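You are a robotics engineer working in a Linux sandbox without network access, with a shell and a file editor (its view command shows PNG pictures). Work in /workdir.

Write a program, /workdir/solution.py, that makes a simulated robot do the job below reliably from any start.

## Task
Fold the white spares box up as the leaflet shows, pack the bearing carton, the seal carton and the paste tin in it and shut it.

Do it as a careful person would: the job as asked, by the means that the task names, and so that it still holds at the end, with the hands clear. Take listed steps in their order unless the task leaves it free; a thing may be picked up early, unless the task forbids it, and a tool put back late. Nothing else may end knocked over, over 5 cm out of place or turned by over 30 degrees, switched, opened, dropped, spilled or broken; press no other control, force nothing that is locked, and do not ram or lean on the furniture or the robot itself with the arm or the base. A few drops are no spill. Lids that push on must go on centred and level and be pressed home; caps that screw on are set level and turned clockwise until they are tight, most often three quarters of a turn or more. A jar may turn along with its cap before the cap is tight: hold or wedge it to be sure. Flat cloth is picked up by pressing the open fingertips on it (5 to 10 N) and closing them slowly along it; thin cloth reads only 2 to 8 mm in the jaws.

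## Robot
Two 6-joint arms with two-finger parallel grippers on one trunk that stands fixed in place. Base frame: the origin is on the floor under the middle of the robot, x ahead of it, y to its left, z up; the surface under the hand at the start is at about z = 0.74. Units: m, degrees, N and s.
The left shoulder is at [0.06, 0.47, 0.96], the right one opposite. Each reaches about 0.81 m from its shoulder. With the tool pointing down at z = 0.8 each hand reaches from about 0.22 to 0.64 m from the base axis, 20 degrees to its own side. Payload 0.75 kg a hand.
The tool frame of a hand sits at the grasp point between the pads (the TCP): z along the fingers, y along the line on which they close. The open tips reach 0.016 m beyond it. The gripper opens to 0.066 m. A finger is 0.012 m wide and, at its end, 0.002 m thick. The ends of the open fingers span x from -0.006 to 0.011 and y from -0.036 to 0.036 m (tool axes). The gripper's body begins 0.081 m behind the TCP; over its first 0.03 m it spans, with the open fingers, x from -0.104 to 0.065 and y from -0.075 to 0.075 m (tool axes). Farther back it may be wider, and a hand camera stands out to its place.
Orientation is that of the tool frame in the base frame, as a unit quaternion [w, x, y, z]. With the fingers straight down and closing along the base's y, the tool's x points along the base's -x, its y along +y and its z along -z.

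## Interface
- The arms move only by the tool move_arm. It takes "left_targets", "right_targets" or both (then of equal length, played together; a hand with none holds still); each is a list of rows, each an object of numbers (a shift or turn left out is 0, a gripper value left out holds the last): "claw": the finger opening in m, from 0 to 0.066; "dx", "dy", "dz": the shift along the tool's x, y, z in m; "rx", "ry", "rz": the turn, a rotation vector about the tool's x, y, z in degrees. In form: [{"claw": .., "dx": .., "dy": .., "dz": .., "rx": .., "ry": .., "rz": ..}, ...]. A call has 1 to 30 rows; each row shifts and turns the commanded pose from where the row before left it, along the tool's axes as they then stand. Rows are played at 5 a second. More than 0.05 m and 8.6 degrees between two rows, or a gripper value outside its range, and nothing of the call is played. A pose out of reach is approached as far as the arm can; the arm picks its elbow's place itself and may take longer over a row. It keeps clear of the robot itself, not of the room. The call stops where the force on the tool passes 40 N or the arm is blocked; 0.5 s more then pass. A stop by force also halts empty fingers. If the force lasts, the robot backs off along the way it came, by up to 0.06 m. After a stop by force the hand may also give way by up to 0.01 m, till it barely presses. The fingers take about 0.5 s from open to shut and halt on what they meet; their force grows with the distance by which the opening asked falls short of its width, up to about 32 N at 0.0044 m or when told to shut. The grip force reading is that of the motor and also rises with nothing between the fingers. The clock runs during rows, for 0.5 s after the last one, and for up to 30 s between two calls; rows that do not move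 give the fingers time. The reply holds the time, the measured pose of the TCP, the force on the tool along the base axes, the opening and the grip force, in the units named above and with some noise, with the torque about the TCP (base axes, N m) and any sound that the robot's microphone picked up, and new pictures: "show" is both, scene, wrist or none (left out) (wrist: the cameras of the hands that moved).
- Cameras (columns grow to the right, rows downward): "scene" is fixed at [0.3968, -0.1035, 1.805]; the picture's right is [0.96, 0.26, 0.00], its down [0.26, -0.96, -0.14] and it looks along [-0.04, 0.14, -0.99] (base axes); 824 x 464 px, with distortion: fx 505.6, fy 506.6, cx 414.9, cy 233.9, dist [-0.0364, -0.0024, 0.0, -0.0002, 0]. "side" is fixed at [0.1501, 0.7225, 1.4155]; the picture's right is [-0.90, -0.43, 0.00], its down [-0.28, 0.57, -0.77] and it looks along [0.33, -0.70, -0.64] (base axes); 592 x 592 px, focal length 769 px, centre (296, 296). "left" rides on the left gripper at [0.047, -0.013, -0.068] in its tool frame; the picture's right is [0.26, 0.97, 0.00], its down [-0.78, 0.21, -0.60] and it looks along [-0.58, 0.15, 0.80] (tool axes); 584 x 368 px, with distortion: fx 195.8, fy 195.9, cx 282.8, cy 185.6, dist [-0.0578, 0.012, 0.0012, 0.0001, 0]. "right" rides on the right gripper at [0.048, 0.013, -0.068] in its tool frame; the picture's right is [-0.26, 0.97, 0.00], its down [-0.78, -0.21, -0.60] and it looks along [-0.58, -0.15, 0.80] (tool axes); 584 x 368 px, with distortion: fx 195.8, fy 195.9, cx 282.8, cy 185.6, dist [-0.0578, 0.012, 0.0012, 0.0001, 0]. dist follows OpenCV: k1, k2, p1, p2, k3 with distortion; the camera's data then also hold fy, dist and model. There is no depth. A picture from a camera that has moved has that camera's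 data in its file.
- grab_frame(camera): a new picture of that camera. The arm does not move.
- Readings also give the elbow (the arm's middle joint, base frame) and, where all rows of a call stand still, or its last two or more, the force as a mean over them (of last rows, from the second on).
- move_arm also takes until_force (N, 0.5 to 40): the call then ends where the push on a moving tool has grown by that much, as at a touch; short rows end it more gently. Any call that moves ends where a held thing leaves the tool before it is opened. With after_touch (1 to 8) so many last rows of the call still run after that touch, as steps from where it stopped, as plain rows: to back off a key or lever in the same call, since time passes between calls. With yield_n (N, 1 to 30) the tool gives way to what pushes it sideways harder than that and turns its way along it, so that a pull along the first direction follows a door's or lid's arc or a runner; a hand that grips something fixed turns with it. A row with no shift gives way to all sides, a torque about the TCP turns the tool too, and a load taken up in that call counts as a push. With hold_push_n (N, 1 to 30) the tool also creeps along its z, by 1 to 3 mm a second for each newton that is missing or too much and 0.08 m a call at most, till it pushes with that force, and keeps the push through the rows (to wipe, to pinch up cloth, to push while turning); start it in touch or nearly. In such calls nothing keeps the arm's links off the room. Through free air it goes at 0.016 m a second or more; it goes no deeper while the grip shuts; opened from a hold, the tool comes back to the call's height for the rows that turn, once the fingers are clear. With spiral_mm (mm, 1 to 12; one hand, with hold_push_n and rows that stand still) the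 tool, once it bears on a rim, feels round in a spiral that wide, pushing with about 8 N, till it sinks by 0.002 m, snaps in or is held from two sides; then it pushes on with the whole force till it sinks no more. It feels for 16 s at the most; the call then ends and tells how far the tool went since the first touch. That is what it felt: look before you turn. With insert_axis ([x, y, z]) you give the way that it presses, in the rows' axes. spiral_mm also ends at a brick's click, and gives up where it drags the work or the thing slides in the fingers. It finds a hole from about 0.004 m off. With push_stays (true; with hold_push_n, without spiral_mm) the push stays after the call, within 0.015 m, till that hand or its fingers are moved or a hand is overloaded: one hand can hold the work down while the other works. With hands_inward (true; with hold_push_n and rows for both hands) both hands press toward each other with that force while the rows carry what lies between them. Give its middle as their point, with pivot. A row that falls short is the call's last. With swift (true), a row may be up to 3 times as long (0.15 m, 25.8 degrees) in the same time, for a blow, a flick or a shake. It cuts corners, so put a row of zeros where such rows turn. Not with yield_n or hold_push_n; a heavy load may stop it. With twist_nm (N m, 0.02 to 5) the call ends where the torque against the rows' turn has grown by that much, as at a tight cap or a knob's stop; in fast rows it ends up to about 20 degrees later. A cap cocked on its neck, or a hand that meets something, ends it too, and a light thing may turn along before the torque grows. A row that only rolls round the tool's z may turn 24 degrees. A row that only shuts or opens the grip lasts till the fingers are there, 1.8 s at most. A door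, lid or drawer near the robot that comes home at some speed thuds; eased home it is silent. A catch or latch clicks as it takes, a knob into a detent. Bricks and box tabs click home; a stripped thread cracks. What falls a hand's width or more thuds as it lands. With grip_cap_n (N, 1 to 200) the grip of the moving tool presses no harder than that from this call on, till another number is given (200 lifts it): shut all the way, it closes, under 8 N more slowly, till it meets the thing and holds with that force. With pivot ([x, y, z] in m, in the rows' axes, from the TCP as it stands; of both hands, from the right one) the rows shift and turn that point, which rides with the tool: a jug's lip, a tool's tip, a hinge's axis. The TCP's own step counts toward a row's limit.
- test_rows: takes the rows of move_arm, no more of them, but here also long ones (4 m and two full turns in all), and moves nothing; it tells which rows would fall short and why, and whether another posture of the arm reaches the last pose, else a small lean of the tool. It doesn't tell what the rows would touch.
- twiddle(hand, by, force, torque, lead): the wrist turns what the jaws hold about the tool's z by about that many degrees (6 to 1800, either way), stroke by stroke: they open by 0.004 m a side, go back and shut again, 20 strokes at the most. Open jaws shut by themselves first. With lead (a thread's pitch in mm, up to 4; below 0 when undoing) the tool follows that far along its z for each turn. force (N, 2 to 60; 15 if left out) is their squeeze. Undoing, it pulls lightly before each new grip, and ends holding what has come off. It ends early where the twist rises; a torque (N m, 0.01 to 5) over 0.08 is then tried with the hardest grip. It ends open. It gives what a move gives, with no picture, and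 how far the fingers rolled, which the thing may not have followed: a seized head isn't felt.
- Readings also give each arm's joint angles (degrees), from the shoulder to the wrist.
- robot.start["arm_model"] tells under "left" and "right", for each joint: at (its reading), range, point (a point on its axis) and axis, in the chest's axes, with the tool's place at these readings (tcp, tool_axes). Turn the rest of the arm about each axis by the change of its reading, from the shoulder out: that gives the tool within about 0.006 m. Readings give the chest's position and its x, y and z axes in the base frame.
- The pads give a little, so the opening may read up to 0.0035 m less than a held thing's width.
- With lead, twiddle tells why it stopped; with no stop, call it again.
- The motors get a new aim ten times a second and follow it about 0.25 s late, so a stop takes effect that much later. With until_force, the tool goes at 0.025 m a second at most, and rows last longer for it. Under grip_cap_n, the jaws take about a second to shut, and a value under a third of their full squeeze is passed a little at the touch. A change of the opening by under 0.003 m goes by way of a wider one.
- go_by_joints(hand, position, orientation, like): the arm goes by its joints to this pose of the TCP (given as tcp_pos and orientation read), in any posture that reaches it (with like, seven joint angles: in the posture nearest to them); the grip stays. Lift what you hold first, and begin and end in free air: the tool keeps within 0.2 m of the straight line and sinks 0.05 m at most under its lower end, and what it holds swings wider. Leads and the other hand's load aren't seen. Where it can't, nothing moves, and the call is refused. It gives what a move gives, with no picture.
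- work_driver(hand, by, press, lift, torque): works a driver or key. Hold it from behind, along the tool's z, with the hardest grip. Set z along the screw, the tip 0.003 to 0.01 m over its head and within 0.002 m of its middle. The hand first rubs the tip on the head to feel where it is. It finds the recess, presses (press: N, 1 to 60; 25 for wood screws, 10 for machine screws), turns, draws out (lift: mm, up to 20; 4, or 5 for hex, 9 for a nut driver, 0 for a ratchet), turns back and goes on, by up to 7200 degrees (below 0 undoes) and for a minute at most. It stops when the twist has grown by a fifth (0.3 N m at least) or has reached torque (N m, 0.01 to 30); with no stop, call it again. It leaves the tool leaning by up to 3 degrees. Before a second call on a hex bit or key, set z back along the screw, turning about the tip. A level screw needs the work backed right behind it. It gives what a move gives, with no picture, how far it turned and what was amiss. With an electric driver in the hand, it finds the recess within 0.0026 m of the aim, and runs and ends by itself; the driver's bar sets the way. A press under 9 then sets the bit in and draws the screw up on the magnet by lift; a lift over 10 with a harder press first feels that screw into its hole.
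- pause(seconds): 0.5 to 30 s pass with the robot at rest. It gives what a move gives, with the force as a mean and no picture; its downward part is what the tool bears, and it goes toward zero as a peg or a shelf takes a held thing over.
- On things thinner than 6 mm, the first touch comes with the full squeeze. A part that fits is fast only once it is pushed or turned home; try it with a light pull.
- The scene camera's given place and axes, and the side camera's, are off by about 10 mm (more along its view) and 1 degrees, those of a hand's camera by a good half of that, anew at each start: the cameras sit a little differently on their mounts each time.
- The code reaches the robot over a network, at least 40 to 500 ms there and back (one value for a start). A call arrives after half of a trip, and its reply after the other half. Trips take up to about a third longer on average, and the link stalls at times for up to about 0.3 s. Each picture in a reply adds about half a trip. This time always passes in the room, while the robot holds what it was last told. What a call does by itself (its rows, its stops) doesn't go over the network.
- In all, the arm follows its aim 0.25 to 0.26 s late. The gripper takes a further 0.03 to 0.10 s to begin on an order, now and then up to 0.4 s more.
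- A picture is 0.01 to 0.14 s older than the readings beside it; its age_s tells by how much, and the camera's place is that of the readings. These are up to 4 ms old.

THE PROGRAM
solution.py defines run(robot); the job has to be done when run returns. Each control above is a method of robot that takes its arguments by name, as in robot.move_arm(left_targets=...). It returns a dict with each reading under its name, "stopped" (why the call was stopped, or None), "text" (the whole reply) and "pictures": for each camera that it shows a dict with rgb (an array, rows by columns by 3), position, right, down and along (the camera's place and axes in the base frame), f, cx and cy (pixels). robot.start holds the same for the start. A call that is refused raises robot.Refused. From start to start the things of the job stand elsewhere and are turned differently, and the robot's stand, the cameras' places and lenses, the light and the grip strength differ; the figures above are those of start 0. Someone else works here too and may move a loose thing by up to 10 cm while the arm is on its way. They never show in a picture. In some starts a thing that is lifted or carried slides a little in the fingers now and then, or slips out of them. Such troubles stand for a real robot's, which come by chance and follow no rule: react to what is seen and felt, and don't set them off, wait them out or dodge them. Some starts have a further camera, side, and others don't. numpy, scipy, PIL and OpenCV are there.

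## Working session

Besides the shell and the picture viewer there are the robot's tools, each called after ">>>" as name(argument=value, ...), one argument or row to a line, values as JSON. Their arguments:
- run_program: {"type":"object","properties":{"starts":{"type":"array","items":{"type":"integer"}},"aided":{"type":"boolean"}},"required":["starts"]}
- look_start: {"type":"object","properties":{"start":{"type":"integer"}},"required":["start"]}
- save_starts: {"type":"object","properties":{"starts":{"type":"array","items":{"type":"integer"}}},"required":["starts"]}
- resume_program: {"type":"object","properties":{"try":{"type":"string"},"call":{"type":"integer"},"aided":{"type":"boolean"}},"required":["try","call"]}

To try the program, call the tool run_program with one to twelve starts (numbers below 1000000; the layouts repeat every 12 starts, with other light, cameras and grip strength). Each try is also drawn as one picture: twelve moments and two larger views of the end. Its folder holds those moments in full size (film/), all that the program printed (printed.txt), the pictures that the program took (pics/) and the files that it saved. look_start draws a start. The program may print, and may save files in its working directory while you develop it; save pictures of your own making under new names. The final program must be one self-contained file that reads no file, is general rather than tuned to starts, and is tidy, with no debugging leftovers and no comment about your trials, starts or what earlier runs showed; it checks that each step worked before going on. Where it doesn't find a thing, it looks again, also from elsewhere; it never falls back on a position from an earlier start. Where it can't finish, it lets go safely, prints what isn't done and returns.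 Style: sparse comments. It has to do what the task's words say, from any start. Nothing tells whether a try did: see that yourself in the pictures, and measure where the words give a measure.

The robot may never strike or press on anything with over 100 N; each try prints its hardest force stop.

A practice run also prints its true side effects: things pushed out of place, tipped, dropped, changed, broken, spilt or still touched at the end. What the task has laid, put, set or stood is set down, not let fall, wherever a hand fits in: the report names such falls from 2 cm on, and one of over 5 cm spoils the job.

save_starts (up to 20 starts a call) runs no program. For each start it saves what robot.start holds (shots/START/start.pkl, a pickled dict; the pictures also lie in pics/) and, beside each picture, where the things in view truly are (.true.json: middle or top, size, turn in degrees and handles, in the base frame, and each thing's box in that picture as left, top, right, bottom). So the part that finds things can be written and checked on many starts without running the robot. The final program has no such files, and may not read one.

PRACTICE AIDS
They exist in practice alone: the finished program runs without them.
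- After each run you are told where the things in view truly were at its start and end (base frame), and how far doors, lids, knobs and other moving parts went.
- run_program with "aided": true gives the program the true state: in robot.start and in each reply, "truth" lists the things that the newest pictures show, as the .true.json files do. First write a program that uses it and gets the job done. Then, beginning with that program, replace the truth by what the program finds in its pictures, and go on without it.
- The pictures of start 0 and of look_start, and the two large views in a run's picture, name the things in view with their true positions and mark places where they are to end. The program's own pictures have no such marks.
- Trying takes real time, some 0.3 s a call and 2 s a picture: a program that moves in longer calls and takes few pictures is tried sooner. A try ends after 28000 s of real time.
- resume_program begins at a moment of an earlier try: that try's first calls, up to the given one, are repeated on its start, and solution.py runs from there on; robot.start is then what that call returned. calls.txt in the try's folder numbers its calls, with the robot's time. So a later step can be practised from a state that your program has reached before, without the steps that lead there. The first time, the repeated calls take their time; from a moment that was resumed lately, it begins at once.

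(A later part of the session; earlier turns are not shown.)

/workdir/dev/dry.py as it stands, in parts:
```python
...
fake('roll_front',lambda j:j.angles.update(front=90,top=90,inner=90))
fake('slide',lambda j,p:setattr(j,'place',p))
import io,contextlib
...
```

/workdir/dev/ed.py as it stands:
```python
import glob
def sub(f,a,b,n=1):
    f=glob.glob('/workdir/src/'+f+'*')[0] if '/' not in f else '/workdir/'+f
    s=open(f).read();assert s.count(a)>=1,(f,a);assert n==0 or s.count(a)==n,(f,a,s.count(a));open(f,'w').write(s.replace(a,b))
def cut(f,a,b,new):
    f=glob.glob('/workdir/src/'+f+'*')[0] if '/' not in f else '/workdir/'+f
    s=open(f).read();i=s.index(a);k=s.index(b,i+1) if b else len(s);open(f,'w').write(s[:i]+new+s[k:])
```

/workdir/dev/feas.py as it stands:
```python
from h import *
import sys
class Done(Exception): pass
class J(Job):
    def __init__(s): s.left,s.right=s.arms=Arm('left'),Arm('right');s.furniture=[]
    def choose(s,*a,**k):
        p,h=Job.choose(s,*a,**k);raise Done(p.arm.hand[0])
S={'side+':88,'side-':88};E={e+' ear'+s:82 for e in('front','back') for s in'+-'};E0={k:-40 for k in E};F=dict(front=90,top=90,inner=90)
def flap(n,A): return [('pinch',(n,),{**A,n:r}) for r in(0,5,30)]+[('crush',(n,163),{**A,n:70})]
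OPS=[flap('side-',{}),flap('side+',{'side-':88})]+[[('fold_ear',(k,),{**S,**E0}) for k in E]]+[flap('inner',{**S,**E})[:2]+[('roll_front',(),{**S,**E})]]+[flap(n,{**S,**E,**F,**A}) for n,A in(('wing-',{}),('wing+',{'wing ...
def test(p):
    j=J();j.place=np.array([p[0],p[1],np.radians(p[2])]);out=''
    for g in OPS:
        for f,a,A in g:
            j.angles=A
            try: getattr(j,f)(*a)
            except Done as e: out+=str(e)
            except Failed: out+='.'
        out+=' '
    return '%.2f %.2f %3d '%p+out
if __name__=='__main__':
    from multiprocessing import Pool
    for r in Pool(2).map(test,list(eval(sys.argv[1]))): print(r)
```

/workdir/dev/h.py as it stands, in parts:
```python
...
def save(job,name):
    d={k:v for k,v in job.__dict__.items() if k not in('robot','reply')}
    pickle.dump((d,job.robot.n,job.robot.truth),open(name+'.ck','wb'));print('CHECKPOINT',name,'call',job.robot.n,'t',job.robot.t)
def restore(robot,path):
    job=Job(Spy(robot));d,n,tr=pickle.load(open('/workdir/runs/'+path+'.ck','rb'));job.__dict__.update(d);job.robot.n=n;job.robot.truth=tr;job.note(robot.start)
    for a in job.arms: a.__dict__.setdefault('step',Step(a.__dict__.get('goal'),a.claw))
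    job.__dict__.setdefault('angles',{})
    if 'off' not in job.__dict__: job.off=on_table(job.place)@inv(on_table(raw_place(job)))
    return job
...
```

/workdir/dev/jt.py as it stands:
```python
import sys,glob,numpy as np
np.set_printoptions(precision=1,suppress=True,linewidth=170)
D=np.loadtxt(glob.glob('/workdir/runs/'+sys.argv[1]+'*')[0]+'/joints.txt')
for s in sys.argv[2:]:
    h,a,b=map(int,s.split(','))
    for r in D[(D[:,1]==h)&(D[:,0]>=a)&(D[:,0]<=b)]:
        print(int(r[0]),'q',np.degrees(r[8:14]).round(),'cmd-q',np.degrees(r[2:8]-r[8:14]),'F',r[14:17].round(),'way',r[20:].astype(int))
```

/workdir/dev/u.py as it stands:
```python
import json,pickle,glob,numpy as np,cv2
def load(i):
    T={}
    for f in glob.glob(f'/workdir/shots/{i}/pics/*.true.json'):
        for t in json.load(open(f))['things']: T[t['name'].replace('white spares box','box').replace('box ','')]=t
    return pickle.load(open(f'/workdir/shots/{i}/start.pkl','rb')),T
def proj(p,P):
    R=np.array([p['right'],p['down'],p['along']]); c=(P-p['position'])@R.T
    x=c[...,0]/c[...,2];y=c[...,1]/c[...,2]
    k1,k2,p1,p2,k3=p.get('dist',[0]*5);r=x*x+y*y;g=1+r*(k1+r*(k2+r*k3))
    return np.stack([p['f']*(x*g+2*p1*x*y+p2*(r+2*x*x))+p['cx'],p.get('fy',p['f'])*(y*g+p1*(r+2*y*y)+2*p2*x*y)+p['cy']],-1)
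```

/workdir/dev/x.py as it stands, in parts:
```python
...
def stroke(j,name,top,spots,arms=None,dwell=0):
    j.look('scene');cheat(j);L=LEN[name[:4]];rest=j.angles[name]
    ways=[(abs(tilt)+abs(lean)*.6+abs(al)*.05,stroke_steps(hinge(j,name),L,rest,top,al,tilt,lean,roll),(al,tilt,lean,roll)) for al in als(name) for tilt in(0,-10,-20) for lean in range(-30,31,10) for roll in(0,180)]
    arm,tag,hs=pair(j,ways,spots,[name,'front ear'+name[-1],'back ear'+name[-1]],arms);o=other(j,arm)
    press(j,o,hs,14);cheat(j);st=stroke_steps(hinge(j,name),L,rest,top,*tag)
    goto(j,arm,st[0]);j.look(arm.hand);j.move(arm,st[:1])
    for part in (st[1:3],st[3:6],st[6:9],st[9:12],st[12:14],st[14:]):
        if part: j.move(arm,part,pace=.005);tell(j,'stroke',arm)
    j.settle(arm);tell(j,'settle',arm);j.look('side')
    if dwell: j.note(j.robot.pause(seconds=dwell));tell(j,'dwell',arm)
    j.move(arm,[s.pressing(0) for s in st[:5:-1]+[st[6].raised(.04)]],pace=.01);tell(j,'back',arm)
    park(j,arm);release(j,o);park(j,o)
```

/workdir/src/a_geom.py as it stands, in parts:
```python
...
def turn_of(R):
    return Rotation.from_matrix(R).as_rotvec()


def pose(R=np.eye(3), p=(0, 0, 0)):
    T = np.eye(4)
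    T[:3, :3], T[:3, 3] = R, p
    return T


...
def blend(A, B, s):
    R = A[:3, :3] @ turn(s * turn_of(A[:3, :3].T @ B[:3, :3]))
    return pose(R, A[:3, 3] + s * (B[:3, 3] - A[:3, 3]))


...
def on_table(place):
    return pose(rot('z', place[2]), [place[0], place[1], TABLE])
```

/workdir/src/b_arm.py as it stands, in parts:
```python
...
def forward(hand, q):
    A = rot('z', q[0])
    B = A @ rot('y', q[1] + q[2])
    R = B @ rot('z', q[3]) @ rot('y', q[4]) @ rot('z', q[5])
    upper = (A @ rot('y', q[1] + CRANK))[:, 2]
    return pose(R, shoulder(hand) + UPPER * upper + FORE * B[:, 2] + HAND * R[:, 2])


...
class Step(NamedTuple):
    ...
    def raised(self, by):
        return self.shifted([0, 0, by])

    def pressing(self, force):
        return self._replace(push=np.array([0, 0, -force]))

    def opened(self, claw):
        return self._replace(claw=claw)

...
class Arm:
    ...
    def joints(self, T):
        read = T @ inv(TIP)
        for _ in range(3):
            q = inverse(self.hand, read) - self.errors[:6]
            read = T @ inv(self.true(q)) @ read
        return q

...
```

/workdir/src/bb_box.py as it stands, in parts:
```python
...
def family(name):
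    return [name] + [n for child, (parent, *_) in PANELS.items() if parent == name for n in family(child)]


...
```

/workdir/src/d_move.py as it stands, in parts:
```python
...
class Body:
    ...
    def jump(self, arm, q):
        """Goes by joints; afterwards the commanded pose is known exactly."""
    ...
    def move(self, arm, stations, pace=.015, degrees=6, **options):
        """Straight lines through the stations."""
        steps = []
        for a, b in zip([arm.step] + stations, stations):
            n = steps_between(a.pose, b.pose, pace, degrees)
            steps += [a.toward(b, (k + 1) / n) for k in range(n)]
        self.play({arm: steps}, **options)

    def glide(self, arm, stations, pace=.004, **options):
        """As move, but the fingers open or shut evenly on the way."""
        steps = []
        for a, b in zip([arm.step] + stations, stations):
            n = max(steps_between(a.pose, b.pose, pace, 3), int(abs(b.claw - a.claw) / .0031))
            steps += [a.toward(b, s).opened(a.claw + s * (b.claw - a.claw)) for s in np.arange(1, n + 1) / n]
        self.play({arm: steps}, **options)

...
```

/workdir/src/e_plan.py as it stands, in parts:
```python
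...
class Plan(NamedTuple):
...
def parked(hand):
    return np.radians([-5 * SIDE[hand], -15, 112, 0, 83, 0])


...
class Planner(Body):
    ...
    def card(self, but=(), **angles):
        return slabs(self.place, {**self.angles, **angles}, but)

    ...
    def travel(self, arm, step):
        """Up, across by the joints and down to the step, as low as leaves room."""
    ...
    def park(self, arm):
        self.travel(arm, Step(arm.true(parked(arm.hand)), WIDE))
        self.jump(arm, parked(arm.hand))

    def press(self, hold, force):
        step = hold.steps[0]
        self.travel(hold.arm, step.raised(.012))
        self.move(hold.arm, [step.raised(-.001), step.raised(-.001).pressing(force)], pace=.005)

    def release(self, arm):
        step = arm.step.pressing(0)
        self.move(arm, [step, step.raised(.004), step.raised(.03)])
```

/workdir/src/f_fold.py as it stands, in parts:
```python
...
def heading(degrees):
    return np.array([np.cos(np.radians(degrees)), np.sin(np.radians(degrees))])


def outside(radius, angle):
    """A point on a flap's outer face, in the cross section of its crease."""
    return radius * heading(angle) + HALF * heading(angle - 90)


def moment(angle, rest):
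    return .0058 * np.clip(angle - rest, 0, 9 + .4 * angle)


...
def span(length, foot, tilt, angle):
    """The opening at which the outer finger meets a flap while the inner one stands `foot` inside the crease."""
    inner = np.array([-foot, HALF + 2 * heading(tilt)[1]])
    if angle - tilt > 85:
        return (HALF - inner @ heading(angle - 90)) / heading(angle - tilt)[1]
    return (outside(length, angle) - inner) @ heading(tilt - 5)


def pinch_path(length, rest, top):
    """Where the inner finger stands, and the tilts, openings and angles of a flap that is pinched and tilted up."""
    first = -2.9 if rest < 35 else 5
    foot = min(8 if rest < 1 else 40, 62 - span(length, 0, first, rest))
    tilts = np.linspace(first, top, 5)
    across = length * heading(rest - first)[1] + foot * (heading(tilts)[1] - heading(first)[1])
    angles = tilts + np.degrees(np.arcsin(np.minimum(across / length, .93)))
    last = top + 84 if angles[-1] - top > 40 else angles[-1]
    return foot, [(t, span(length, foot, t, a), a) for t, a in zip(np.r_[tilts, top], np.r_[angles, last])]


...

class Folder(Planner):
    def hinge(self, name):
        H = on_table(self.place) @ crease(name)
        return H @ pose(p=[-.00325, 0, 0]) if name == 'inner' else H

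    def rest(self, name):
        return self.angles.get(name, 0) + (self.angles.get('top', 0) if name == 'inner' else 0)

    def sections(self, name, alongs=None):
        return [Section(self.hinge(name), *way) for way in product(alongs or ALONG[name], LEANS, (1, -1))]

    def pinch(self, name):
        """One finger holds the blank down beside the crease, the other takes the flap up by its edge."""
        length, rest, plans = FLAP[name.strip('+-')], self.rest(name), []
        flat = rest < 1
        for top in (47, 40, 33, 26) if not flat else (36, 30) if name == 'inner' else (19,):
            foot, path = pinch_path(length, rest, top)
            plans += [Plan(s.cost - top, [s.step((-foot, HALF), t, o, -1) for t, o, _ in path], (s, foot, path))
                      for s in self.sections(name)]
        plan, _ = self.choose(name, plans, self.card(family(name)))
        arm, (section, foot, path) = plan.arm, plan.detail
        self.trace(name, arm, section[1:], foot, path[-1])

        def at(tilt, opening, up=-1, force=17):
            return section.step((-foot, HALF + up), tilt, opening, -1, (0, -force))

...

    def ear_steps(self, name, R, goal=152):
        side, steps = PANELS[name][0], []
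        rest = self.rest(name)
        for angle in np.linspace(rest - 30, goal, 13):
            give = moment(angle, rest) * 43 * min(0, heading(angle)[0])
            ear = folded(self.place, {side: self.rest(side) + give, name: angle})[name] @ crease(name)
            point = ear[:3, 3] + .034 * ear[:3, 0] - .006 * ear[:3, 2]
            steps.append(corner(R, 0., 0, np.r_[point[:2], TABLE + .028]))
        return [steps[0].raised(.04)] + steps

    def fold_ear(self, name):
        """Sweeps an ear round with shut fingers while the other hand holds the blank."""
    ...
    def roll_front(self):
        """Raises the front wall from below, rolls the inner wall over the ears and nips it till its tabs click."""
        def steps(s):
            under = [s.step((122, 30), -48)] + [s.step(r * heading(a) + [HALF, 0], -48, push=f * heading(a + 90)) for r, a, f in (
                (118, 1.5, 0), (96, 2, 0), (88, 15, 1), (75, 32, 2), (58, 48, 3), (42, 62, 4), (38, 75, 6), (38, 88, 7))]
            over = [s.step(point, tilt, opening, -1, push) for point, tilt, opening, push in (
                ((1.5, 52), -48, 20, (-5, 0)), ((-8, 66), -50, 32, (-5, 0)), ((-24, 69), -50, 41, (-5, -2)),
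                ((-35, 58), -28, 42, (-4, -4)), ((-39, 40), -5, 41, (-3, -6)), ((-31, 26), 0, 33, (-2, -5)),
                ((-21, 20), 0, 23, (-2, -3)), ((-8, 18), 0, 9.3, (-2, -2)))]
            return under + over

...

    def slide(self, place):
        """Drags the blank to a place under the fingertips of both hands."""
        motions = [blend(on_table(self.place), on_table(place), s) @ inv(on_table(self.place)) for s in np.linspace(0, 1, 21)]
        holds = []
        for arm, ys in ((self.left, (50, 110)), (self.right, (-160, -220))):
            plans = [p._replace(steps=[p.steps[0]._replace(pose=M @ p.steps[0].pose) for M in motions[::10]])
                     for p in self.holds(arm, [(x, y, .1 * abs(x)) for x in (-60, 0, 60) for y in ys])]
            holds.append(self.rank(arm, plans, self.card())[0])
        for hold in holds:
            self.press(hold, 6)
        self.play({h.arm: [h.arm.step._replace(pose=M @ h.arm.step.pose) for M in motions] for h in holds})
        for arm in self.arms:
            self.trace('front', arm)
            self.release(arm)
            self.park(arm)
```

>>> resume_program(
  try="005_start4",
  call=62,
  aided=true,
)

```text
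start 4: the program ran to its end; ended at 712 s after 309 calls; force stops 0; side effects: none; picture: runs/022_start4/film.png
truly, at the start (base frame, m): white spares box middle [0.407, -0.038, 0.741], turned -168.0 degrees; bearing carton middle [0.426, 0.224, 0.749], turned -112.0 degrees; white spares box inside top [0.408, -0.04, 0.743], turned -168.0 degrees; seal carton middle [0.584, 0.336, 0.749], turned 152.0 degrees; paste tin middle [0.33, 0.27, 0.749], turned -89.0 degrees; white spares box right side middle [0.297, -0.061, 0.741], turned to 0.0 degrees (shut 90.0, open 0.0); white spares box right front ear middle [0.276, 0.044, 0.741], turned to -0.0 degrees (shut 90.0, open 0.0); white spares box front wall middle [0.385, 0.067, 0.741], turned to -0.0 degrees (shut 90.0, open 0.0); white spares box right back ear middle [0.319, -0.165, 0.741], turned to 0.0 degrees (shut 90.0, open 0.0); white spares box wall top middle [0.379, 0.095, 0.741], turned to -0.0 degrees (shut 90.0, open 0.0); white spares box inner wall middle [0.374, 0.123, 0.741], turned to -0.0 degrees (shut 90.0, open 0.0); white spares box back wall middle [0.429, -0.143, 0.741], turned to -0.0 degrees (shut 90.0, open 0.0); white spares box left side middle [0.517, -0.015, 0.741], turned to 0.0 degrees (shut 90.0, open 0.0); white spares box left front ear middle [0.495, 0.09, 0.741], turned to -0.0 degrees (shut 90.0, open 0.0); white spares box right lid wing middle [0.351, -0.267, 0.741], turned to 0.0 degrees (shut 90.0, open 0.0); white spares box left back ear middle [0.539, -0.119, 0.741], turned to 0.0 degrees (shut 90.0, open 0.0)
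truly, at the end (base frame, m): white spares box middle [0.46, -0.023, 0.741], turned -173.0 degrees; bearing carton middle [0.434, 0.199, 0.749], turned -115.0 degrees; white spares box inside top [0.46, -0.025, 0.743], turned -173.0 degrees; seal carton middle [0.584, 0.336, 0.749], turned 152.0 degrees; paste tin middle [0.33, 0.27, 0.749], turned -89.0 degrees; push cap middle [0.4, -0.555, 0.746], turned -90.0 degrees; bumper roller middle [0.355, -0.63, 0.749], turned -90.0 degrees; push cap middle [0.49, -0.555, 0.746], turned -90.0 degrees; axle nut middle [0.445, -0.615, 0.747], turned -90.0 degrees; white spares box lid flap middle [0.5, -0.327, 0.742], turned to 0.0 degrees (shut 90.0, open 0.0); white spares box right lid wing middle [0.387, -0.247, 0.742], turned to 0.6 degrees (shut 90.0, open 0.0); axle spacer middle [0.355, -0.705, 0.744], turned -90.0 degrees; white spares box lid middle [0.487, -0.23, 0.742], turned to -0.1 degrees (shut 90.0, open 0.0); sealed bearing middle [0.445, -0.69, 0.744], turned -90.0 degrees; drive wheel middle [0.56, -0.65, 0.761], turned -90.0 degrees; white spares box right back ear middle [0.369, -0.142, 0.759], turned to -1.4 degrees (shut 90.0, open 0.0)
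truly, parts that move: white spares box right side turns from 90 (shut) to 0 (open) degrees: 0 at the start, 0 to 135.8 on the way, 43.5 at the end; white spares box right front ear turns from 90 (shut) to 0 (open) degrees: -0 at the start, -4.4 to -0 on the way, -1.3 at the end; white spares box front wall turns from 90 (shut) to 0 (open) degrees: -0 at the start, -0.2 to 0.4 on the way, 0 at the end; white spares box right back ear turns from 90 (shut) to 0 (open) degrees: 0 at the start, -4.4 to 0.2 on the way, -1.4 at the end; white spares box wall top turns from 90 (shut) to 0 (open) degrees: -0 at the start, -0.1 to 14.8 on the way, 0.8 at the end; white spares box inner wall turns from 90 (shut) to 0 (open) degrees: -0 at the start, -0 to 29.9 on the way, 8.7 at the end; white spares box back wall turns from 90 (shut) to 0 (open) degrees: -0 at the start, -0 to 1.7 on the way, 0.1 at the end; white spares box left side turns from 90 (shut) to 0 (open) degrees: 0 at the start, 0 to 17.3 on the way, 3.1 at the end
```

```bash
cd /workdir && dev/l | grep .
```

```text
== /workdir/runs/022_start4
-> shift [-0.4 -0.   0.1] 65  box 407,-38,1 12 t0 
0 o0 e-12,-7,0 F17 | 0 o0 e5,-3,1 F11 | -> shift [-3.  4. -2.] 81  box 404,-34,2 10 t0 
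81 side+ left [ 60 -20  -1] 8 [19 57 25]: 0 o58 e1,0,0 F29 | 6 o58 e1,1,-1 F24 | 12 o57 e1,1,-1 F24 | 0 o50 e-1,2,-1 F22 | 0 o49 e0,2,-1 F22 | -> shift [-1.  1.  0.] 96  box 403,-33,1 10 t0 
96 side+ left [ 60 -20  -1] 8 [19 57 25]: 0 o58 e0,1,0 F23 | 6 o58 e1,1,-1 F23 | 12 o57 e1,1,0 F23 | 17 o56 e1,2,0 F24 | 2 o53 e1,2,0 F20 | -> shift [-2.  1.  1.] 111  box 401,-32,1 11 t0 Sf?=2.4
111 side+ left [ 60 -20   1] 12 [47 55 63]: 2 o64 e3,2,0 F29 | 15 o61 e2,3,0 F23 | 3 o55 e-1,3,0 F23 | 3 o51 e-1,2,0 F20 | 3 o51 e0,1,1 F23 | -> shift [-0.  1.  0.] 126  box 401,-31,2 11 t0 Sf?=2.8
126 side+ left [ 60 -20   1] 12 [47 54 64]: 3 o64 e2,1,1 F24 | 15 o61 e1,2,0 F23 | 3 o54 e-1,2,0 F19 | 3 o51 e-1,1,0 F19 | 3 o51 e-1,1,1 F22 | -> shift [-0.  2.  0.] 141  box 401,-29,2 11 t0 Sf?=2.8
CHECKPOINT side+ call 141 t 259.3
141 side+ right [-60   0  -1] 38: 3 o0 e2,0,1 F16 | 2 o0 e-11,-6,-28 F14 | 2 o0 e-18,-9,-42 F14 | 2 o0 e-15,-7,-36 F13 | 2 o0 e-10,-6,-25 F11 | 0 o0 e-4,-6,-14 F11 | -> shift [-48.9 -11.   -1.9] 155  box 352,-40,2 9 t0 Sf?=2.6
155 side- right [ 60 -40  -1] 8 [19 57 25]: 1 o58 e0,-1,1 F22 | 6 o58 e0,-1,0 F24 | 13 o57 e0,-1,1 F26 | 19 o57 e0,-1,1 F29 | 25 o56 e0,-1,0 F29 | -> shift [ 1.8  0.6 -0.4] 170  box 354,-39,1 9 t0 Sn?=6.1 Sf?=2.8
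170 side- right [ 60 -20   1] 12 [47 54 67]:    [174] right hand out of reach, approached as far as the arm can: row 5 (row 5: the arm would meet the robot's body; short by 0.012 m and 2.0 degrees)
6 o61 e-1,-1,1 F12 | 21 o60 e0,0,1 F15 | 35 o58 e1,1,1 F18 | 49 o56 e3,3,0 F20 | 59 o51 e4,5,0 F23 | -> shift [10.   5.6 -0.8] 185  box 364,-34,1 8 t0 Sn?=27.7 Sf?=2.8
185 side- right [ 60 -10  -1] 20 [ 47  15 131]: 28 o61 e-2,-1,1 F17 | 46 o57 e-1,-2,1 F22 | 64 o52 e-2,-2,0 F26 | 90 o41 e1,-1,-1 F29 | 109 o33 e1,0,-1 F32 | 136 o12 e0,1,0 F32 | -> shift [ 3.1  1.6 -0.9] 201  box 367,-32,1 7 t0 Sn?=71.9 Sf?=2.9
CHECKPOINT side- call 201 t 380.4
201 side- right [60  0 -1] 38: 72 o0 e1,0,0 F12 | 65 o0 e4,-1,-5 F15 | 57 o0 e4,-1,-6 F15 | 39 o0 e4,-1,-8 F16 | 25 o0 e4,-2,-8 F17 | 18 o0 e4,-3,-9 F16 | -> shift [97.9 10.5  1. ] 215  box 465,-22,1 8 t0 Sn?=43.2 Sf?=2.9
CHECKPOINT sides call 215 t 406.6
215 front ear+ left [-20  30 -60] [-40 -40   8   0 -45]: 0 o0 e0,0,0 F14 | 0 o0 e-1,1,-1 F17 | 0 o0 e-1,1,-3 F19 | -> shift [-1. -1.  0.] 233  box 464,-23,1 8 t0 Sn?=43.3 Sf?=3.0
233 front ear- left [  0   0 -60] [ 40 -40  22  30  90]: -2 o0 e0,0,0 F14 | -2 o0 e1,1,-1 F16 | -2 o0 e0,1,0 F16 | -> shift [-1. -1.  0.] 251  box 463,-24,1 8 t0 Sn?=43.3 Sf?=3.0
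251 back ear+ right [20 20 60] [-40  40   8  30 -45]: 0 o0 e0,0,-2 F17 | 0 o0 e0,-1,-3 F20 | 0 o0 e-1,-1,-3 F21 | -> shift [-1. -0.  0.] 269  box 462,-24,1 8 t0 Sn?=43.3 Sf?=3.0
269 back ear- right [0 0 0] [ 40  40  22   0 -45]: -2 o0 e0,1,0 F11 | -2 o0 e0,1,0 F11 | -2 o0 e-1,1,0 F11 | -> shift [-0.  1.  0.] 287  box 462,-23,1 8 t0 Sn?=43.3 Sf?=3.0
CHECKPOINT ears call 287 t 551.7
287 inner left [ 12 -20  -1] 8 [30 57 38]: 1 o59 e-2,3,1 F22 | 10 o57 e-2,4,0 F26 | 19 o57 e-2,4,0 F28 | 28 o56 e-2,4,0 F30 | 38 o55 e-1,3,0 F33 | -> shift [0. 0. 0.] 304  box 462,-23,2 8 t0 Sn?=43.4 Sf?=3.0 I=4.8
304 inner left [ 12 -10  -1] 12 [26 59 41]: 6 o62 e-2,2,0 F20 | 15 o62 e-2,2,0 F22 | 24 o61 e-2,2,0 F26 | 32 o60 e-2,2,0 F29 | 41 o59 e-1,2,0 F33 | -> shift [-0.  1.  0.] 321  box 462,-22,2 8 t0 Sn?=43.5 Sf?=3.0 I=7.5
321 inner left [ 12 -10  -1] 12 [26 58 44]: 8 o61 e-2,3,0 F20 | 17 o61 e-1,2,0 F20 | 26 o60 e-1,3,0 F28 | 34 o59 e-1,3,0 F30 | 43 o58 e-1,2,0 F33 | -> shift [-1. -0. -1.] 338  box 461,-22,2 7 t0 Sn?=43.5 Sf?=3.0 I=8.7
CHECKPOINT lip call 338 t 656.3
338 front left [15  0  1] [55  0 35 30  0]: 
346  box 461,-22,1 7 t0 Sn=43.5 Sf=3.1 I=8.7 |  err [ 7.8 -0.1  8.6] op 0.0 g 17 F [-6.  8. 12.]
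348  box 460,-23,1 7 t0 Sn=43.5 Sf=3.1 I=8.7 |  err [ 0.6 -2.4  2.4] op 0.0 g 16 F [-2.  2. -6.]
350  box 460,-23,1 7 t0 Sn=43.5 Sf=3.1 I=8.7 |  err [-1.  -5.5  6.1] op 0.0 g 16 F [-8.  5.  5.]
352  box 460,-23,1 7 t0 Sn=43.5 Sf=3.1 I=8.7 |  err [-5.3 -7.8  5.7] op 0.0 g 17 F [-9.  6.  2.]
354  box 460,-23,1 7 t0 Sn=43.5 Sf=3.1 I=8.7 |  err [-3.5 -5.1  2.3] op 32.0 g 0 F [ 8. -6. -6.]
356  box 460,-23,1 7 t0 Sn=43.5 Sf=3.1 I=8.7 |  err [-4.7 -2.7 -4.3] op 40.9 g 0 F [-10.   8.   2.]
362  box 460,-23,1 7 t0 Sn=43.5 Sf=3.1 I=8.7 |  err [-3.  -0.2 -7.5] op 32.9 g 0 F [-13.  15.   2.]
364  box 460,-23,1 7 t0 Sn=43.5 Sf=3.1 I=8.7 |  err [-1.  -3.4 -2.4] op 9.9 g 0 F [ 14. -16.  -4.]
366  box 460,-23,1 7 t0 Sn=43.5 Sf=3.1 I=8.7 |  err [-0.2 -2.7 -2.1] op 0.0 g 16 F [ 8. -8. -5.]
-> shift [-1. -1.  0.] 371  box 460,-23,1 7 t0 Sn?=43.5 Sf?=3.1 I=8.7
CHECKPOINT front call 371 t 711.6
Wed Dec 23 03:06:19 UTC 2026
```

```bash
cd /workdir
PYTHONPATH=dev python3 - <<'EOF'
from ed import *
cut('f_','def pinch_path','class Folder','''def pinch_path(length, rest, top, goal):
    """Where the inner finger stands, and the tilts, openings and angles of a flap that is pinched and tilted up."""
    first = -3.2 if rest < 35 else 5
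    foot = min(8 if rest < 1 else 44, 62 - span(length, 0, first, rest))
    tilts = np.linspace(first, top, 5)
    across = length * heading(rest - first)[1] + foot * (heading(tilts)[1] - heading(first)[1])
    angles = tilts + np.degrees(np.arcsin(np.minimum(across / length, .93)))
    last = goal if rest > 55 else top + 84 if angles[-1] - top > 40 else angles[-1]
    return foot, [(t, span(length, foot, t, a), a) for t, a in zip(np.r_[tilts, top], np.r_[angles, last])]


def stroke_steps(section, length, rest, goal, tilt):
    """The outer finger's pad hooks a flap's edge and takes it up; then its tip lays it over."""
    def at(angle, back=(0, 0)):
        bite = min(np.interp(angle, [100, 150], [14, 9]), outside(length, angle)[1] - 1)
        point = outside(length - 1.5, angle) - bite * heading(max(angle, 85 + tilt)) + back
        extra = np.interp(angle, [135, 160], [0, .35])
        force = (.85 * moment(angle, rest) + extra) / ((length - bite * (angle > 90)) * MM)
        push = force * (heading(angle + 90) if angle > 90 else heading(180) / heading(angle)[1])
        return section.step(point, tilt, np.interp(angle, [80, 150], [66, 16]), 1, push)

    return [at(rest, (7, 25)), at(rest, (7, 0))] + [at(a) for a in np.linspace(rest, goal, 13)]


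''')
sub('f_',"def pinch(self, name):","def pinch(self, name, goal=172):")
sub('f_',"""        flat = rest < 1
        for top in (47, 40, 33, 26) if not flat else (36, 30) if name == 'inner' else (19,):
            foot, path = pinch_path(length, rest, top)""","""        flat = rest < 4
        for top in (40, 33, 26) if rest > 55 else (33, 26) if flat else (47, 40, 33, 26):
            foot, path = pinch_path(length, rest, top, goal)""")
cut('f_','        def at(tilt, opening, up','    def ear_steps','''        def at(tilt, opening, up=-1, force=17, inward=0):
            return section.step((-foot, HALF + up), tilt, opening, -1, (-inward, -force))

        def nip(tilt, opening, squeeze=8 if flat else 5):
            return at(tilt, opening, inward=4).opened((opening - squeeze) * MM)

        first, width, _ = path[0]
        wide = min(66, width + 4)
        self.travel(arm, at(first, wide, 12 + length * heading(rest)[1], 0))
        self.peek(arm)
        self.move(arm, [at(first, wide, force=0), at(first, wide)], pace=.005)
        self.move(arm, [nip(first, width).pressing(17)] * 4 + [nip(first, width)] * 2, grip_cap_n=12 if flat else 7)
        self.trace(name, arm)
        for k in range(4):
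            (t0, o0, _), (t1, o1, _) = path[k:k + 2]
            n = int(max((t1 - t0) / (1 if flat else 2), (o0 - o1) / 2)) + 1
            self.move(arm, [nip(t, o) for t, o in np.linspace((t0, o0), (t1, o1), n + 1)[1:]])
            self.trace(name, arm)
        top, last, _ = path[-1]
        if last < path[-2][1] - 3:
            self.move(arm, [nip(top, o, 2.5) for o in np.arange(last, arm.opening / MM, 3.05)[::-1]], grip_cap_n=200)
            self.trace(name, arm)
        self.move(arm, [at(top, o, 0, 10) for o in np.arange(66, arm.opening / MM + 3, -6)[::-1]]
                  + [at(top, 66, 3, 0), at(min(top, 15), 66, 8, 0)], grip_cap_n=200)
        self.move(arm, [at(5, 66, 65, 0)])
        self.park(arm)

    def stroke(self, name, goal):
        """Lays a side over, so far that it springs back to upright, while the other hand holds the floor."""
        length, rest = FLAP['side'], self.rest(name)
        plans = [Plan(s.cost + abs(tilt), stroke_steps(s, length, rest, goal, tilt), (s, tilt))
                 for s in self.sections(name) for tilt in (0, -12)]
        away = -np.sign(PANELS[name][1][0])
        spots = [(away * x, y, .1 * x) for x in (0, 40) for y in (-60, 0, 60)]
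        plan, hold = self.choose(name, plans, self.card(family(name)), spots, self.card(**{name: 150}))
        arm, steps = plan.arm, plan.steps
        self.trace(name, arm, plan.detail[0][1:], plan.detail[1], hold.detail)
        self.press(hold, 16)
        self.travel(arm, steps[0])
        self.peek(arm)
        for k in range(1, 15, 2):
            self.glide(arm, steps[k:k + 2], pace=.005)
            self.trace(name, arm)
        for _ in range(4):
            short = arm.tip[2, 3] - arm.step.pose[2, 3]
            if short < .001 or norm(arm.force) > 31:
                break
            self.move(arm, [arm.step._replace(push=arm.step.push - min(5, 1 + short / MM) * UP)])
            self.trace(name, arm)
        self.move(arm, [s.pressing(0) for s in steps[:6:-1] + [steps[7].raised(.04)]], pace=.01)
        self.park(arm)
        self.release(hold.arm)
        self.park(hold.arm)

''')
cut('f_','            under = [','            over = ','''            under = [s.step((116, 30), -36)] + [s.step(r * heading(a) + [HALF, 0], tilt, push=f * heading(a + 90)) for r, a, tilt, f in (
                (114, -.5, -36, 0), (101, 0, -36, 0), (92, 15, -38, 1), (78, 32, -44, 2), (58, 48, -48, 3), (42, 62, -48, 4), (38, 75, -48, 6), (38, 88, -48, 7))]
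''')
cut('f_','    def slide',None,'''    def slide(self, name, place):
        """Takes the blank to another place by a side that stands up."""
        motions = [blend(on_table(self.place), on_table(place), s) @ inv(on_table(self.place)) for s in np.linspace(0, 1, 7)]
        rest, plans = self.rest(name), []
        for s in self.sections(name):
            step = s.step(35 * heading(rest), (rest - 90) / 2)
            plans.append(Plan(s.cost, [step._replace(pose=M @ step.pose) for M in motions], s))
        plan, _ = self.choose(name, plans, [])
        arm, first, last = plan.arm, plan.steps[0], plan.steps[-1]
        self.trace(name, arm, plan.detail[1:])
        self.travel(arm, first.opened(.04))
        self.glide(arm, [first, first, first.raised(.002)])
        self.move(arm, [s.raised(.002) for s in plan.steps], pace=.006, degrees=2)
        self.trace(name, arm)
        self.move(arm, [last] + [last.opened(.04)] * 3)
        self.park(arm)


''')
sub('dev/dry.py',"'crush'","'stroke'");sub('dev/dry.py',"lambda j,p:","lambda j,n,p:")
EOF
cat > solution.py <<'EOF'
import sys; sys.path.insert(0,'/workdir/dev')
from h import *
def run(robot):
    j=restore(robot,'005_start4/cal')
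    for h in j.arms: j.jump(h,parked(h.hand))
    j.locate()
    def up(name,to):
        for k in range(5):
            if j.rest(name)>to: return
            j.pinch(name);j.locate()
        assert j.rest(name)>to
    up('side+',11);up('side-',58)
    j.slide('side-',np.array([.372,-.04,0]));j.locate()
    save(j,'slid')
    for name in ('side+','side-'):
        j.stroke(name,161);j.locate()
    save(j,'sides')
    assert min(j.rest('side+'),j.rest('side-'))>75
    for name in ('front ear+','front ear-','back ear+','back ear-'):
        j.fold_ear(name);j.locate()
    save(j,'ears')
    up('inner',6)
    save(j,'lip')
    j.roll_front();j.locate()
    save(j,'front')
EOF
N=40 python3 dev/dry.py | cut -d: -f1|grep -v "box 407"|grep .; rm -f *.ck
```

```text
64 side+ left [ 60 -20   1] 8 [33 55 42]
78 side+ left [ 60 -20   1] 12 [47 54 67]
92 side- right [30  0 -1] 8 [33 55 42]
106 side- right [60  0 -1] 12 [40 56 58]
120 side- right [60  0 -1] 21 [ 33  20 117]
135 side- right [0 0 1]
143 side+ right [-60   0   1] 0 [  0  60  35 -60   0]
164 side- left [-60   0   1] 0 [  0 -60  22  60 -45]
185 front ear+ left [-60  20   0] [-40 -40   8   0 -45]
202 front ear- left [0 0 0] [ 40 -40  22  30  90]
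219 back ear+ right [0 0 0] [-40  40   8   0 135]
238 back ear- right [0 0 0] [ 40 110  22 -60   0]
255 inner left [12  0 -1] 8 [26 57 34]
271 inner left [12  0 -1] 11 [26 59 41]
287 front left [15  0  1] [  25    0   22   60 -135]
CHECKPOINT front call 319 t 364.99999999998784
```

>>> resume_program(
  try="005_start4",
  call=62,
  aided=true,
)

```text
start 4: the program crashed; ended at 158 s after 28 calls; force stops 1, the hardest at 40 N; side effects: spares box is still touched; picture: runs/023_start4/film.png
truly, at the start (base frame, m): white spares box middle [0.407, -0.038, 0.741], turned -168.0 degrees; bearing carton middle [0.426, 0.224, 0.749], turned -112.0 degrees; white spares box inside top [0.408, -0.04, 0.743], turned -168.0 degrees; seal carton middle [0.584, 0.336, 0.749], turned 152.0 degrees; paste tin middle [0.33, 0.27, 0.749], turned -89.0 degrees; white spares box right side middle [0.297, -0.061, 0.741], turned to 0.0 degrees (shut 90.0, open 0.0); white spares box right front ear middle [0.276, 0.044, 0.741], turned to -0.0 degrees (shut 90.0, open 0.0); white spares box front wall middle [0.385, 0.067, 0.741], turned to -0.0 degrees (shut 90.0, open 0.0); white spares box right back ear middle [0.319, -0.165, 0.741], turned to 0.0 degrees (shut 90.0, open 0.0); white spares box wall top middle [0.379, 0.095, 0.741], turned to -0.0 degrees (shut 90.0, open 0.0); white spares box inner wall middle [0.374, 0.123, 0.741], turned to -0.0 degrees (shut 90.0, open 0.0); white spares box back wall middle [0.429, -0.143, 0.741], turned to -0.0 degrees (shut 90.0, open 0.0); white spares box left side middle [0.517, -0.015, 0.741], turned to 0.0 degrees (shut 90.0, open 0.0); white spares box left front ear middle [0.495, 0.09, 0.741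], turned to -0.0 degrees (shut 90.0, open 0.0); white spares box right lid wing middle [0.351, -0.267, 0.741], turned to 0.0 degrees (shut 90.0, open 0.0); white spares box left back ear middle [0.539, -0.119, 0.741], turned to 0.0 degrees (shut 90.0, open 0.0)
truly, at the end (base frame, m): white spares box middle [0.413, -0.033, 0.741], turned -168.0 degrees; bearing carton middle [0.426, 0.224, 0.749], turned -112.0 degrees; white spares box inside top [0.414, -0.035, 0.743], turned -168.0 degrees; seal carton middle [0.584, 0.336, 0.749], turned 152.0 degrees; paste tin middle [0.33, 0.27, 0.749], turned -89.0 degrees; white spares box right side middle [0.304, -0.057, 0.747], turned to 13.2 degrees (shut 90.0, open 0.0); white spares box right back ear middle [0.327, -0.161, 0.747], turned to 0.1 degrees (shut 90.0, open 0.0); white spares box back wall middle [0.436, -0.138, 0.742], turned to 0.2 degrees (shut 90.0, open 0.0); white spares box right front ear middle [0.282, 0.049, 0.747], turned to -0.1 degrees (shut 90.0, open 0.0); white spares box front wall middle [0.391, 0.072, 0.742], turned to 0.8 degrees (shut 90.0, open 0.0); white spares box right lid wing middle [0.359, -0.262, 0.742], turned to 0.0 degrees (shut 90.0, open 0.0); white spares box wall top middle [0.385, 0.1, 0.742], turned to -0.0 degrees (shut 90.0, open 0.0); white spares box lid middle [0.457, -0.238, 0.742], turned to -0.3 degrees (shut 90.0, open 0.0); white spares box left side middle [0.522, -0.01, 0.748], turned to 14.5 degrees (shut 90.0, open 0.0); white spares box inner wall middle [0.379, 0.128, 0.743], turned to -0.0 degrees (shut 90.0, open 0.0); white spares box left back ear middle [0.545, -0.114, 0.748], turned to 0.0 degrees (shut 90.0, open 0.0)
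truly, parts that move: white spares box right side turns from 90 (shut) to 0 (open) degrees: 0 at the start, 0 to 36.4 on the way, 13.2 at the end; white spares box right front ear turns from 90 (shut) to 0 (open) degrees: -0 at the start, -0.1 to -0 on the way, -0.1 at the end; white spares box front wall turns from 90 (shut) to 0 (open) degrees: -0 at the start, -0 to 0.8 on the way, 0.8 at the end; white spares box right back ear turns from 90 (shut) to 0 (open) degrees: 0 at the start, 0 to 0.1 on the way, 0.1 at the end; white spares box wall top turns from 90 (shut) to 0 (open) degrees: -0 at the start, -0 to -0 on the way, -0 at the end; white spares box inner wall turns from 90 (shut) to 0 (open) degrees: -0 at the start, -0 to -0 on the way, -0 at the end; white spares box back wall turns from 90 (shut) to 0 (open) degrees: -0 at the start, -0 to 0.3 on the way, 0.2 at the end; white spares box left side turns from 90 (shut) to 0 (open) degrees: 0 at the start, 0 to 39.9 on the way, 14.5 at the end
Traceback (most recent call last):
  File "solution.py", line 12, in run
    up('side+',11);up('side-',58)
                   ~~^^^^^^^^^^^^
  File "solution.py", line 10, in up
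    j.pinch(name);j.locate()
    ~~~~~~~^^^^^^
  File "/workdir/src/f_fold.py", line 119, in pinch
    self.move(arm, [at(top, o, 0, 10) for o in np.arange(66, arm.opening / MM + 3, -6)[::-1]]
    ~~~~~~~~~^^^^^^^^^^^^^^^^^^^^^^^^^^^^^^^^^^^^^^^^^^^^^^^^^^^^^^^^^^^^^^^^^^^^^^^^^^^^^^^^
  File "/workdir/src/d_move.py", line 57, in move
    self.play({arm: steps}, **options)
    ~~~~~~~~~^^^^^^^^^^^^^^^^^^^^^^^^^
  File "/workdir/src/d_move.py", line 49, in play
    raise Failed('an arm was stopped: ' + self.reply['stopped'])
h.Failed: an arm was stopped: stopped in row 1 (right hand): the force on the tool passed its limit at 40 N (the readings are from after the stop); the commanded pose is now the measured one
```

```bash
cd /workdir && dev/l | grep .
```

```text
== /workdir/runs/023_start4
-> shift [-0.4 -0.   0.1] 65  box 407,-38,1 12 t0 
65 side+ left [ 60 -20   1] 8 [33 55 42]: 0 o58 e2,3,0 F29 | 9 o58 e1,3,0 F24 | 20 o57 e1,4,0 F26 | 30 o55 e1,4,1 F25 | 40 o54 e1,3,1 F23 | -> shift [-1. -0.  0.] 80  box 406,-38,1 12 t0 Sf?=14.5
80 side- right [30  0 -1] 8 [33 55 42]: 0 o54 e-3,0,1 F22 | 10 o54 e-1,1,0 F27 | 19 o53 e0,1,0 F28 | 28 o53 e1,2,0 F28 | 36 o51 e3,3,-1 F31 |    [90] stopped in row 1 (right hand): the force on the tool passed its limit at 40 N (the readings are from after the stop); the commanded pose is now the measured one
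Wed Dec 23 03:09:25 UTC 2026
```

```bash
cd /workdir && python3 dev/jt.py 023 " -1,84,90"; cat > dev/ff.py <<'EOF'
from h import *
D=np.vstack([np.loadtxt(f) for f in glob.glob('/workdir/runs/02*/joints.txt')])
D=D[np.unique(D[:,2:8].round(5),axis=0,return_index=True)[1]]
def J6(h,q):
    T=forward(h,q);return np.array([np.r_[(U:=forward(h,q+d))[:3,3]-T[:3,3],turn_of(U[:3,:3]@T[:3,:3].T)] for d in 1e-5*np.eye(6)]).T/1e-5
Js=np.array([J6('left' if r[1]>0 else 'right',r[8:14]) for r in D])
tau=-np.einsum('nij,ni->nj',Js,D[:,14:20]);e=D[:,2:8]-D[:,8:14];q=D[:,8:14];P=0*tau
np.set_printoptions(precision=2)
for k in range(6):
    A=np.c_[e[:,k],np.ones(len(e)),np.sin(q[:,1]+CRANK),np.sin(q[:,1]+q[:,2]),Js[:,2,4]]
    if k not in(1,2): A=np.c_[A[:,:2],Js[:,2,k]]
    x=least_squares(lambda x:A@x-tau[:,k],np.zeros(A.shape[1]),loss='soft_l1',f_scale=.1).x;P[:,k]=A@x;print(k,x,np.percentile(abs(A@x-tau[:,k]),[50,90]))
F=-np.linalg.solve(Js.transpose(0,2,1),P[...,None])[:,:3,0];print(len(D),np.percentile(norm(F-D[:,14:17],axis=1),[50,90,99]))
EOF
cd dev; python3 ff.py; tail -3 ../runs/023_start4/calls.txt | cut -c1-400
```

```text
84 q [ 58.  37.  98.  -3.  44. 141.] cmd-q [ 0.   1.6  1.   0.3  0.7 -0.2] F [ 8. 12. 22.] way [ 0  1  1  1  1 -1]
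85 q [ 58.  37.  98.  -3.  44. 140.] cmd-q [-0.7  1.7  0.3 -0.3  0.1 -0.1] F [-7. -4. 20.] way [ 0  1  1  1  1 -1]
86 q [ 55.  40.  90.   5.  55. 132.] cmd-q [-0.8  1.5 -0.5 -0.4 -0.2 -0.3] F [-13. -10.  21.] way [-1  1 -1  1  1 -1]
87 q [ 52.  44.  83.  10.  65. 127.] cmd-q [-0.8  1.7 -0.8 -0.3 -0.2 -0.4] F [-14. -12.  21.] way [-1  1 -1  1  1 -1]
88 q [ 49.  49.  73.  15.  77. 124.] cmd-q [-0.8  1.8 -1.  -0.5 -0.2 -0.4] F [-14. -11.  22.] way [-1  1 -1  1  1 -1]
89 q [ 47.  55.  62.  18.  89. 123.] cmd-q [-0.8  1.7 -0.7 -0.8 -0.7 -0.2] F [-16. -13.  24.] way [-1  1 -1  1  1 -1]
90 q [ 47.  55.  62.  19.  89. 123.] cmd-q [  4.8 -15.5  20.5  -8.5 -22.3   4.3] F [3. 3. 5.] way [ 1 -1  1 -1 -1  1]
0 [78.98 -0.04  0.  ] [0.33 1.24]
1 [144.46   3.32   2.39  -1.63 -14.71] [2.02 5.67]
2 [297.35   0.9    0.81   0.79  -6.6 ] [1.02 2.96]
3 [38.58  0.02 -4.18] [0.17 0.6 ]
4 [ 35.5   -0.04 -24.33] [1.51 3.32]
5 [0.37 0.01 0.  ] [0.03 0.15]
504 [  9.32  29.07 107.84]
88 153.7 s move_arm
89 156.9 s move_arm
90 157.8 s move_arm
```

```bash
cd /workdir && PYTHONPATH=dev python3 - <<'EOF'
from ed import *
cut('f_','        self.move(arm, [at(top, o, 0, 10)','        self.move(arm, [at(5, 66','''        self.move(arm, [at(top, o, 0, 11, 2).opened((o - 3) * MM) for o in np.arange(arm.opening / MM, 66, 3.05)]
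                  + [at(top, 66, 3, 0), at(min(top, 15), 66, 8, 0)], grip_cap_n=200)
''')
sub('f_',"return at(tilt, opening, inward=4).opened((opening - squeeze) * MM)","return at(tilt, opening, force=force, inward=4).opened((opening - squeeze) * MM)")
sub('f_',"        wide = min(66, width + 4)\n","        wide, force = min(66, width + 4), 17\n")
sub('f_',"""            n = int(max((t1""","""            force -= np.clip(norm(arm.force) - 28, 0, 3)
            n = int(max((t1""")
EOF
N=1 python3 dev/dry.py; rm -f *.ck
```

```text
(no output)
```

>>> resume_program(
  try="005_start4",
  call=62,
  aided=true,
)

```text
start 4: the program ran to its end; ended at 709 s after 295 calls; force stops 0; side effects: none; picture: runs/024_start4/film.png
truly, at the start (base frame, m): white spares box middle [0.407, -0.038, 0.741], turned -168.0 degrees; bearing carton middle [0.426, 0.224, 0.749], turned -112.0 degrees; white spares box inside top [0.408, -0.04, 0.743], turned -168.0 degrees; seal carton middle [0.584, 0.336, 0.749], turned 152.0 degrees; paste tin middle [0.33, 0.27, 0.749], turned -89.0 degrees; white spares box right side middle [0.297, -0.061, 0.741], turned to 0.0 degrees (shut 90.0, open 0.0); white spares box right front ear middle [0.276, 0.044, 0.741], turned to -0.0 degrees (shut 90.0, open 0.0); white spares box front wall middle [0.385, 0.067, 0.741], turned to -0.0 degrees (shut 90.0, open 0.0); white spares box right back ear middle [0.319, -0.165, 0.741], turned to 0.0 degrees (shut 90.0, open 0.0); white spares box wall top middle [0.379, 0.095, 0.741], turned to -0.0 degrees (shut 90.0, open 0.0); white spares box inner wall middle [0.374, 0.123, 0.741], turned to -0.0 degrees (shut 90.0, open 0.0); white spares box back wall middle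 [0.429, -0.143, 0.741], turned to -0.0 degrees (shut 90.0, open 0.0); white spares box left side middle [0.517, -0.015, 0.741], turned to 0.0 degrees (shut 90.0, open 0.0); white spares box left front ear middle [0.495, 0.09, 0.741], turned to -0.0 degrees (shut 90.0, open 0.0); white spares box right lid wing middle [0.351, -0.267, 0.741], turned to 0.0 degrees (shut 90.0, open 0.0); white spares box left back ear middle [0.539, -0.119, 0.741], turned to 0.0 degrees (shut 90.0, open 0.0)
truly, at the end (base frame, m): white spares box middle [0.416, -0.06, 0.741], turned -178.0 degrees; bearing carton middle [0.426, 0.224, 0.749], turned -112.0 degrees; white spares box inside top [0.416, -0.062, 0.743], turned -178.0 degrees; seal carton middle [0.584, 0.336, 0.749], turned 152.0 degrees; paste tin middle [0.33, 0.27, 0.749], turned -89.0 degrees; push cap middle [0.4, -0.555, 0.746], turned -90.0 degrees; white spares box lid flap middle [0.426, -0.367, 0.742], turned to 0.3 degrees (shut 90.0, open 0.0); white spares box right lid wing middle [0.321, -0.276, 0.742], turned to 0.1 degrees (shut 90.0, open 0.0); bumper roller middle [0.355, -0.63, 0.749], turned -90.0 degrees; push cap middle [0.49, -0.555, 0.746], turned -90.0 degrees; axle nut middle [0.445, -0.615, 0.747], turned -90.0 degrees; white spares box lid middle [0.423, -0.27, 0.742], turned to -0.0 degrees (shut 90.0, open 0.0); white spares box right back ear middle [0.334, -0.17, 0.767], turned to 4.6 degrees (shut 90.0, open 0.0); axle spacer middle [0.355, -0.705, 0.744], turned -90.0 degrees; white spares box left lid wing middle [0.524, -0.27, 0.742], turned to 0.1 degrees (shut 90.0, open 0.0); sealed bearing middle [0.445, -0.69, 0.744], turned -90.0 degrees
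truly, parts that move: white spares box right side turns from 90 (shut) to 0 (open) degrees: 0 at the start, 0 to 161.1 on the way, 87.2 at the end; white spares box right front ear turns from 90 (shut) to 0 (open) degrees: -0 at the start, -78.1 to 5.1 on the way, -3.2 at the end; white spares box front wall turns from 90 (shut) to 0 (open) degrees: -0 at the start, -0.2 to 2.6 on the way, 0.8 at the end; white spares box right back ear turns from 90 (shut) to 0 (open) degrees: 0 at the start, -78 to 23.9 on the way, 4.6 at the end; white spares box wall top turns from 90 (shut) to 0 (open) degrees: -0 at the start, -0.1 to 18.7 on the way, 4.9 at the end; white spares box inner wall turns from 90 (shut) to 0 (open) degrees: -0 at the start, -0 to 53.9 on the way, 53.1 at the end; white spares box back wall turns from 90 (shut) to 0 (open) degrees: -0 at the start, -10.4 to 0.3 on the way, 0 at the end; white spares box left side turns from 90 (shut) to 0 (open) degrees: 0 at the start, 0 to 161.1 on the way, 69.2 at the end
```

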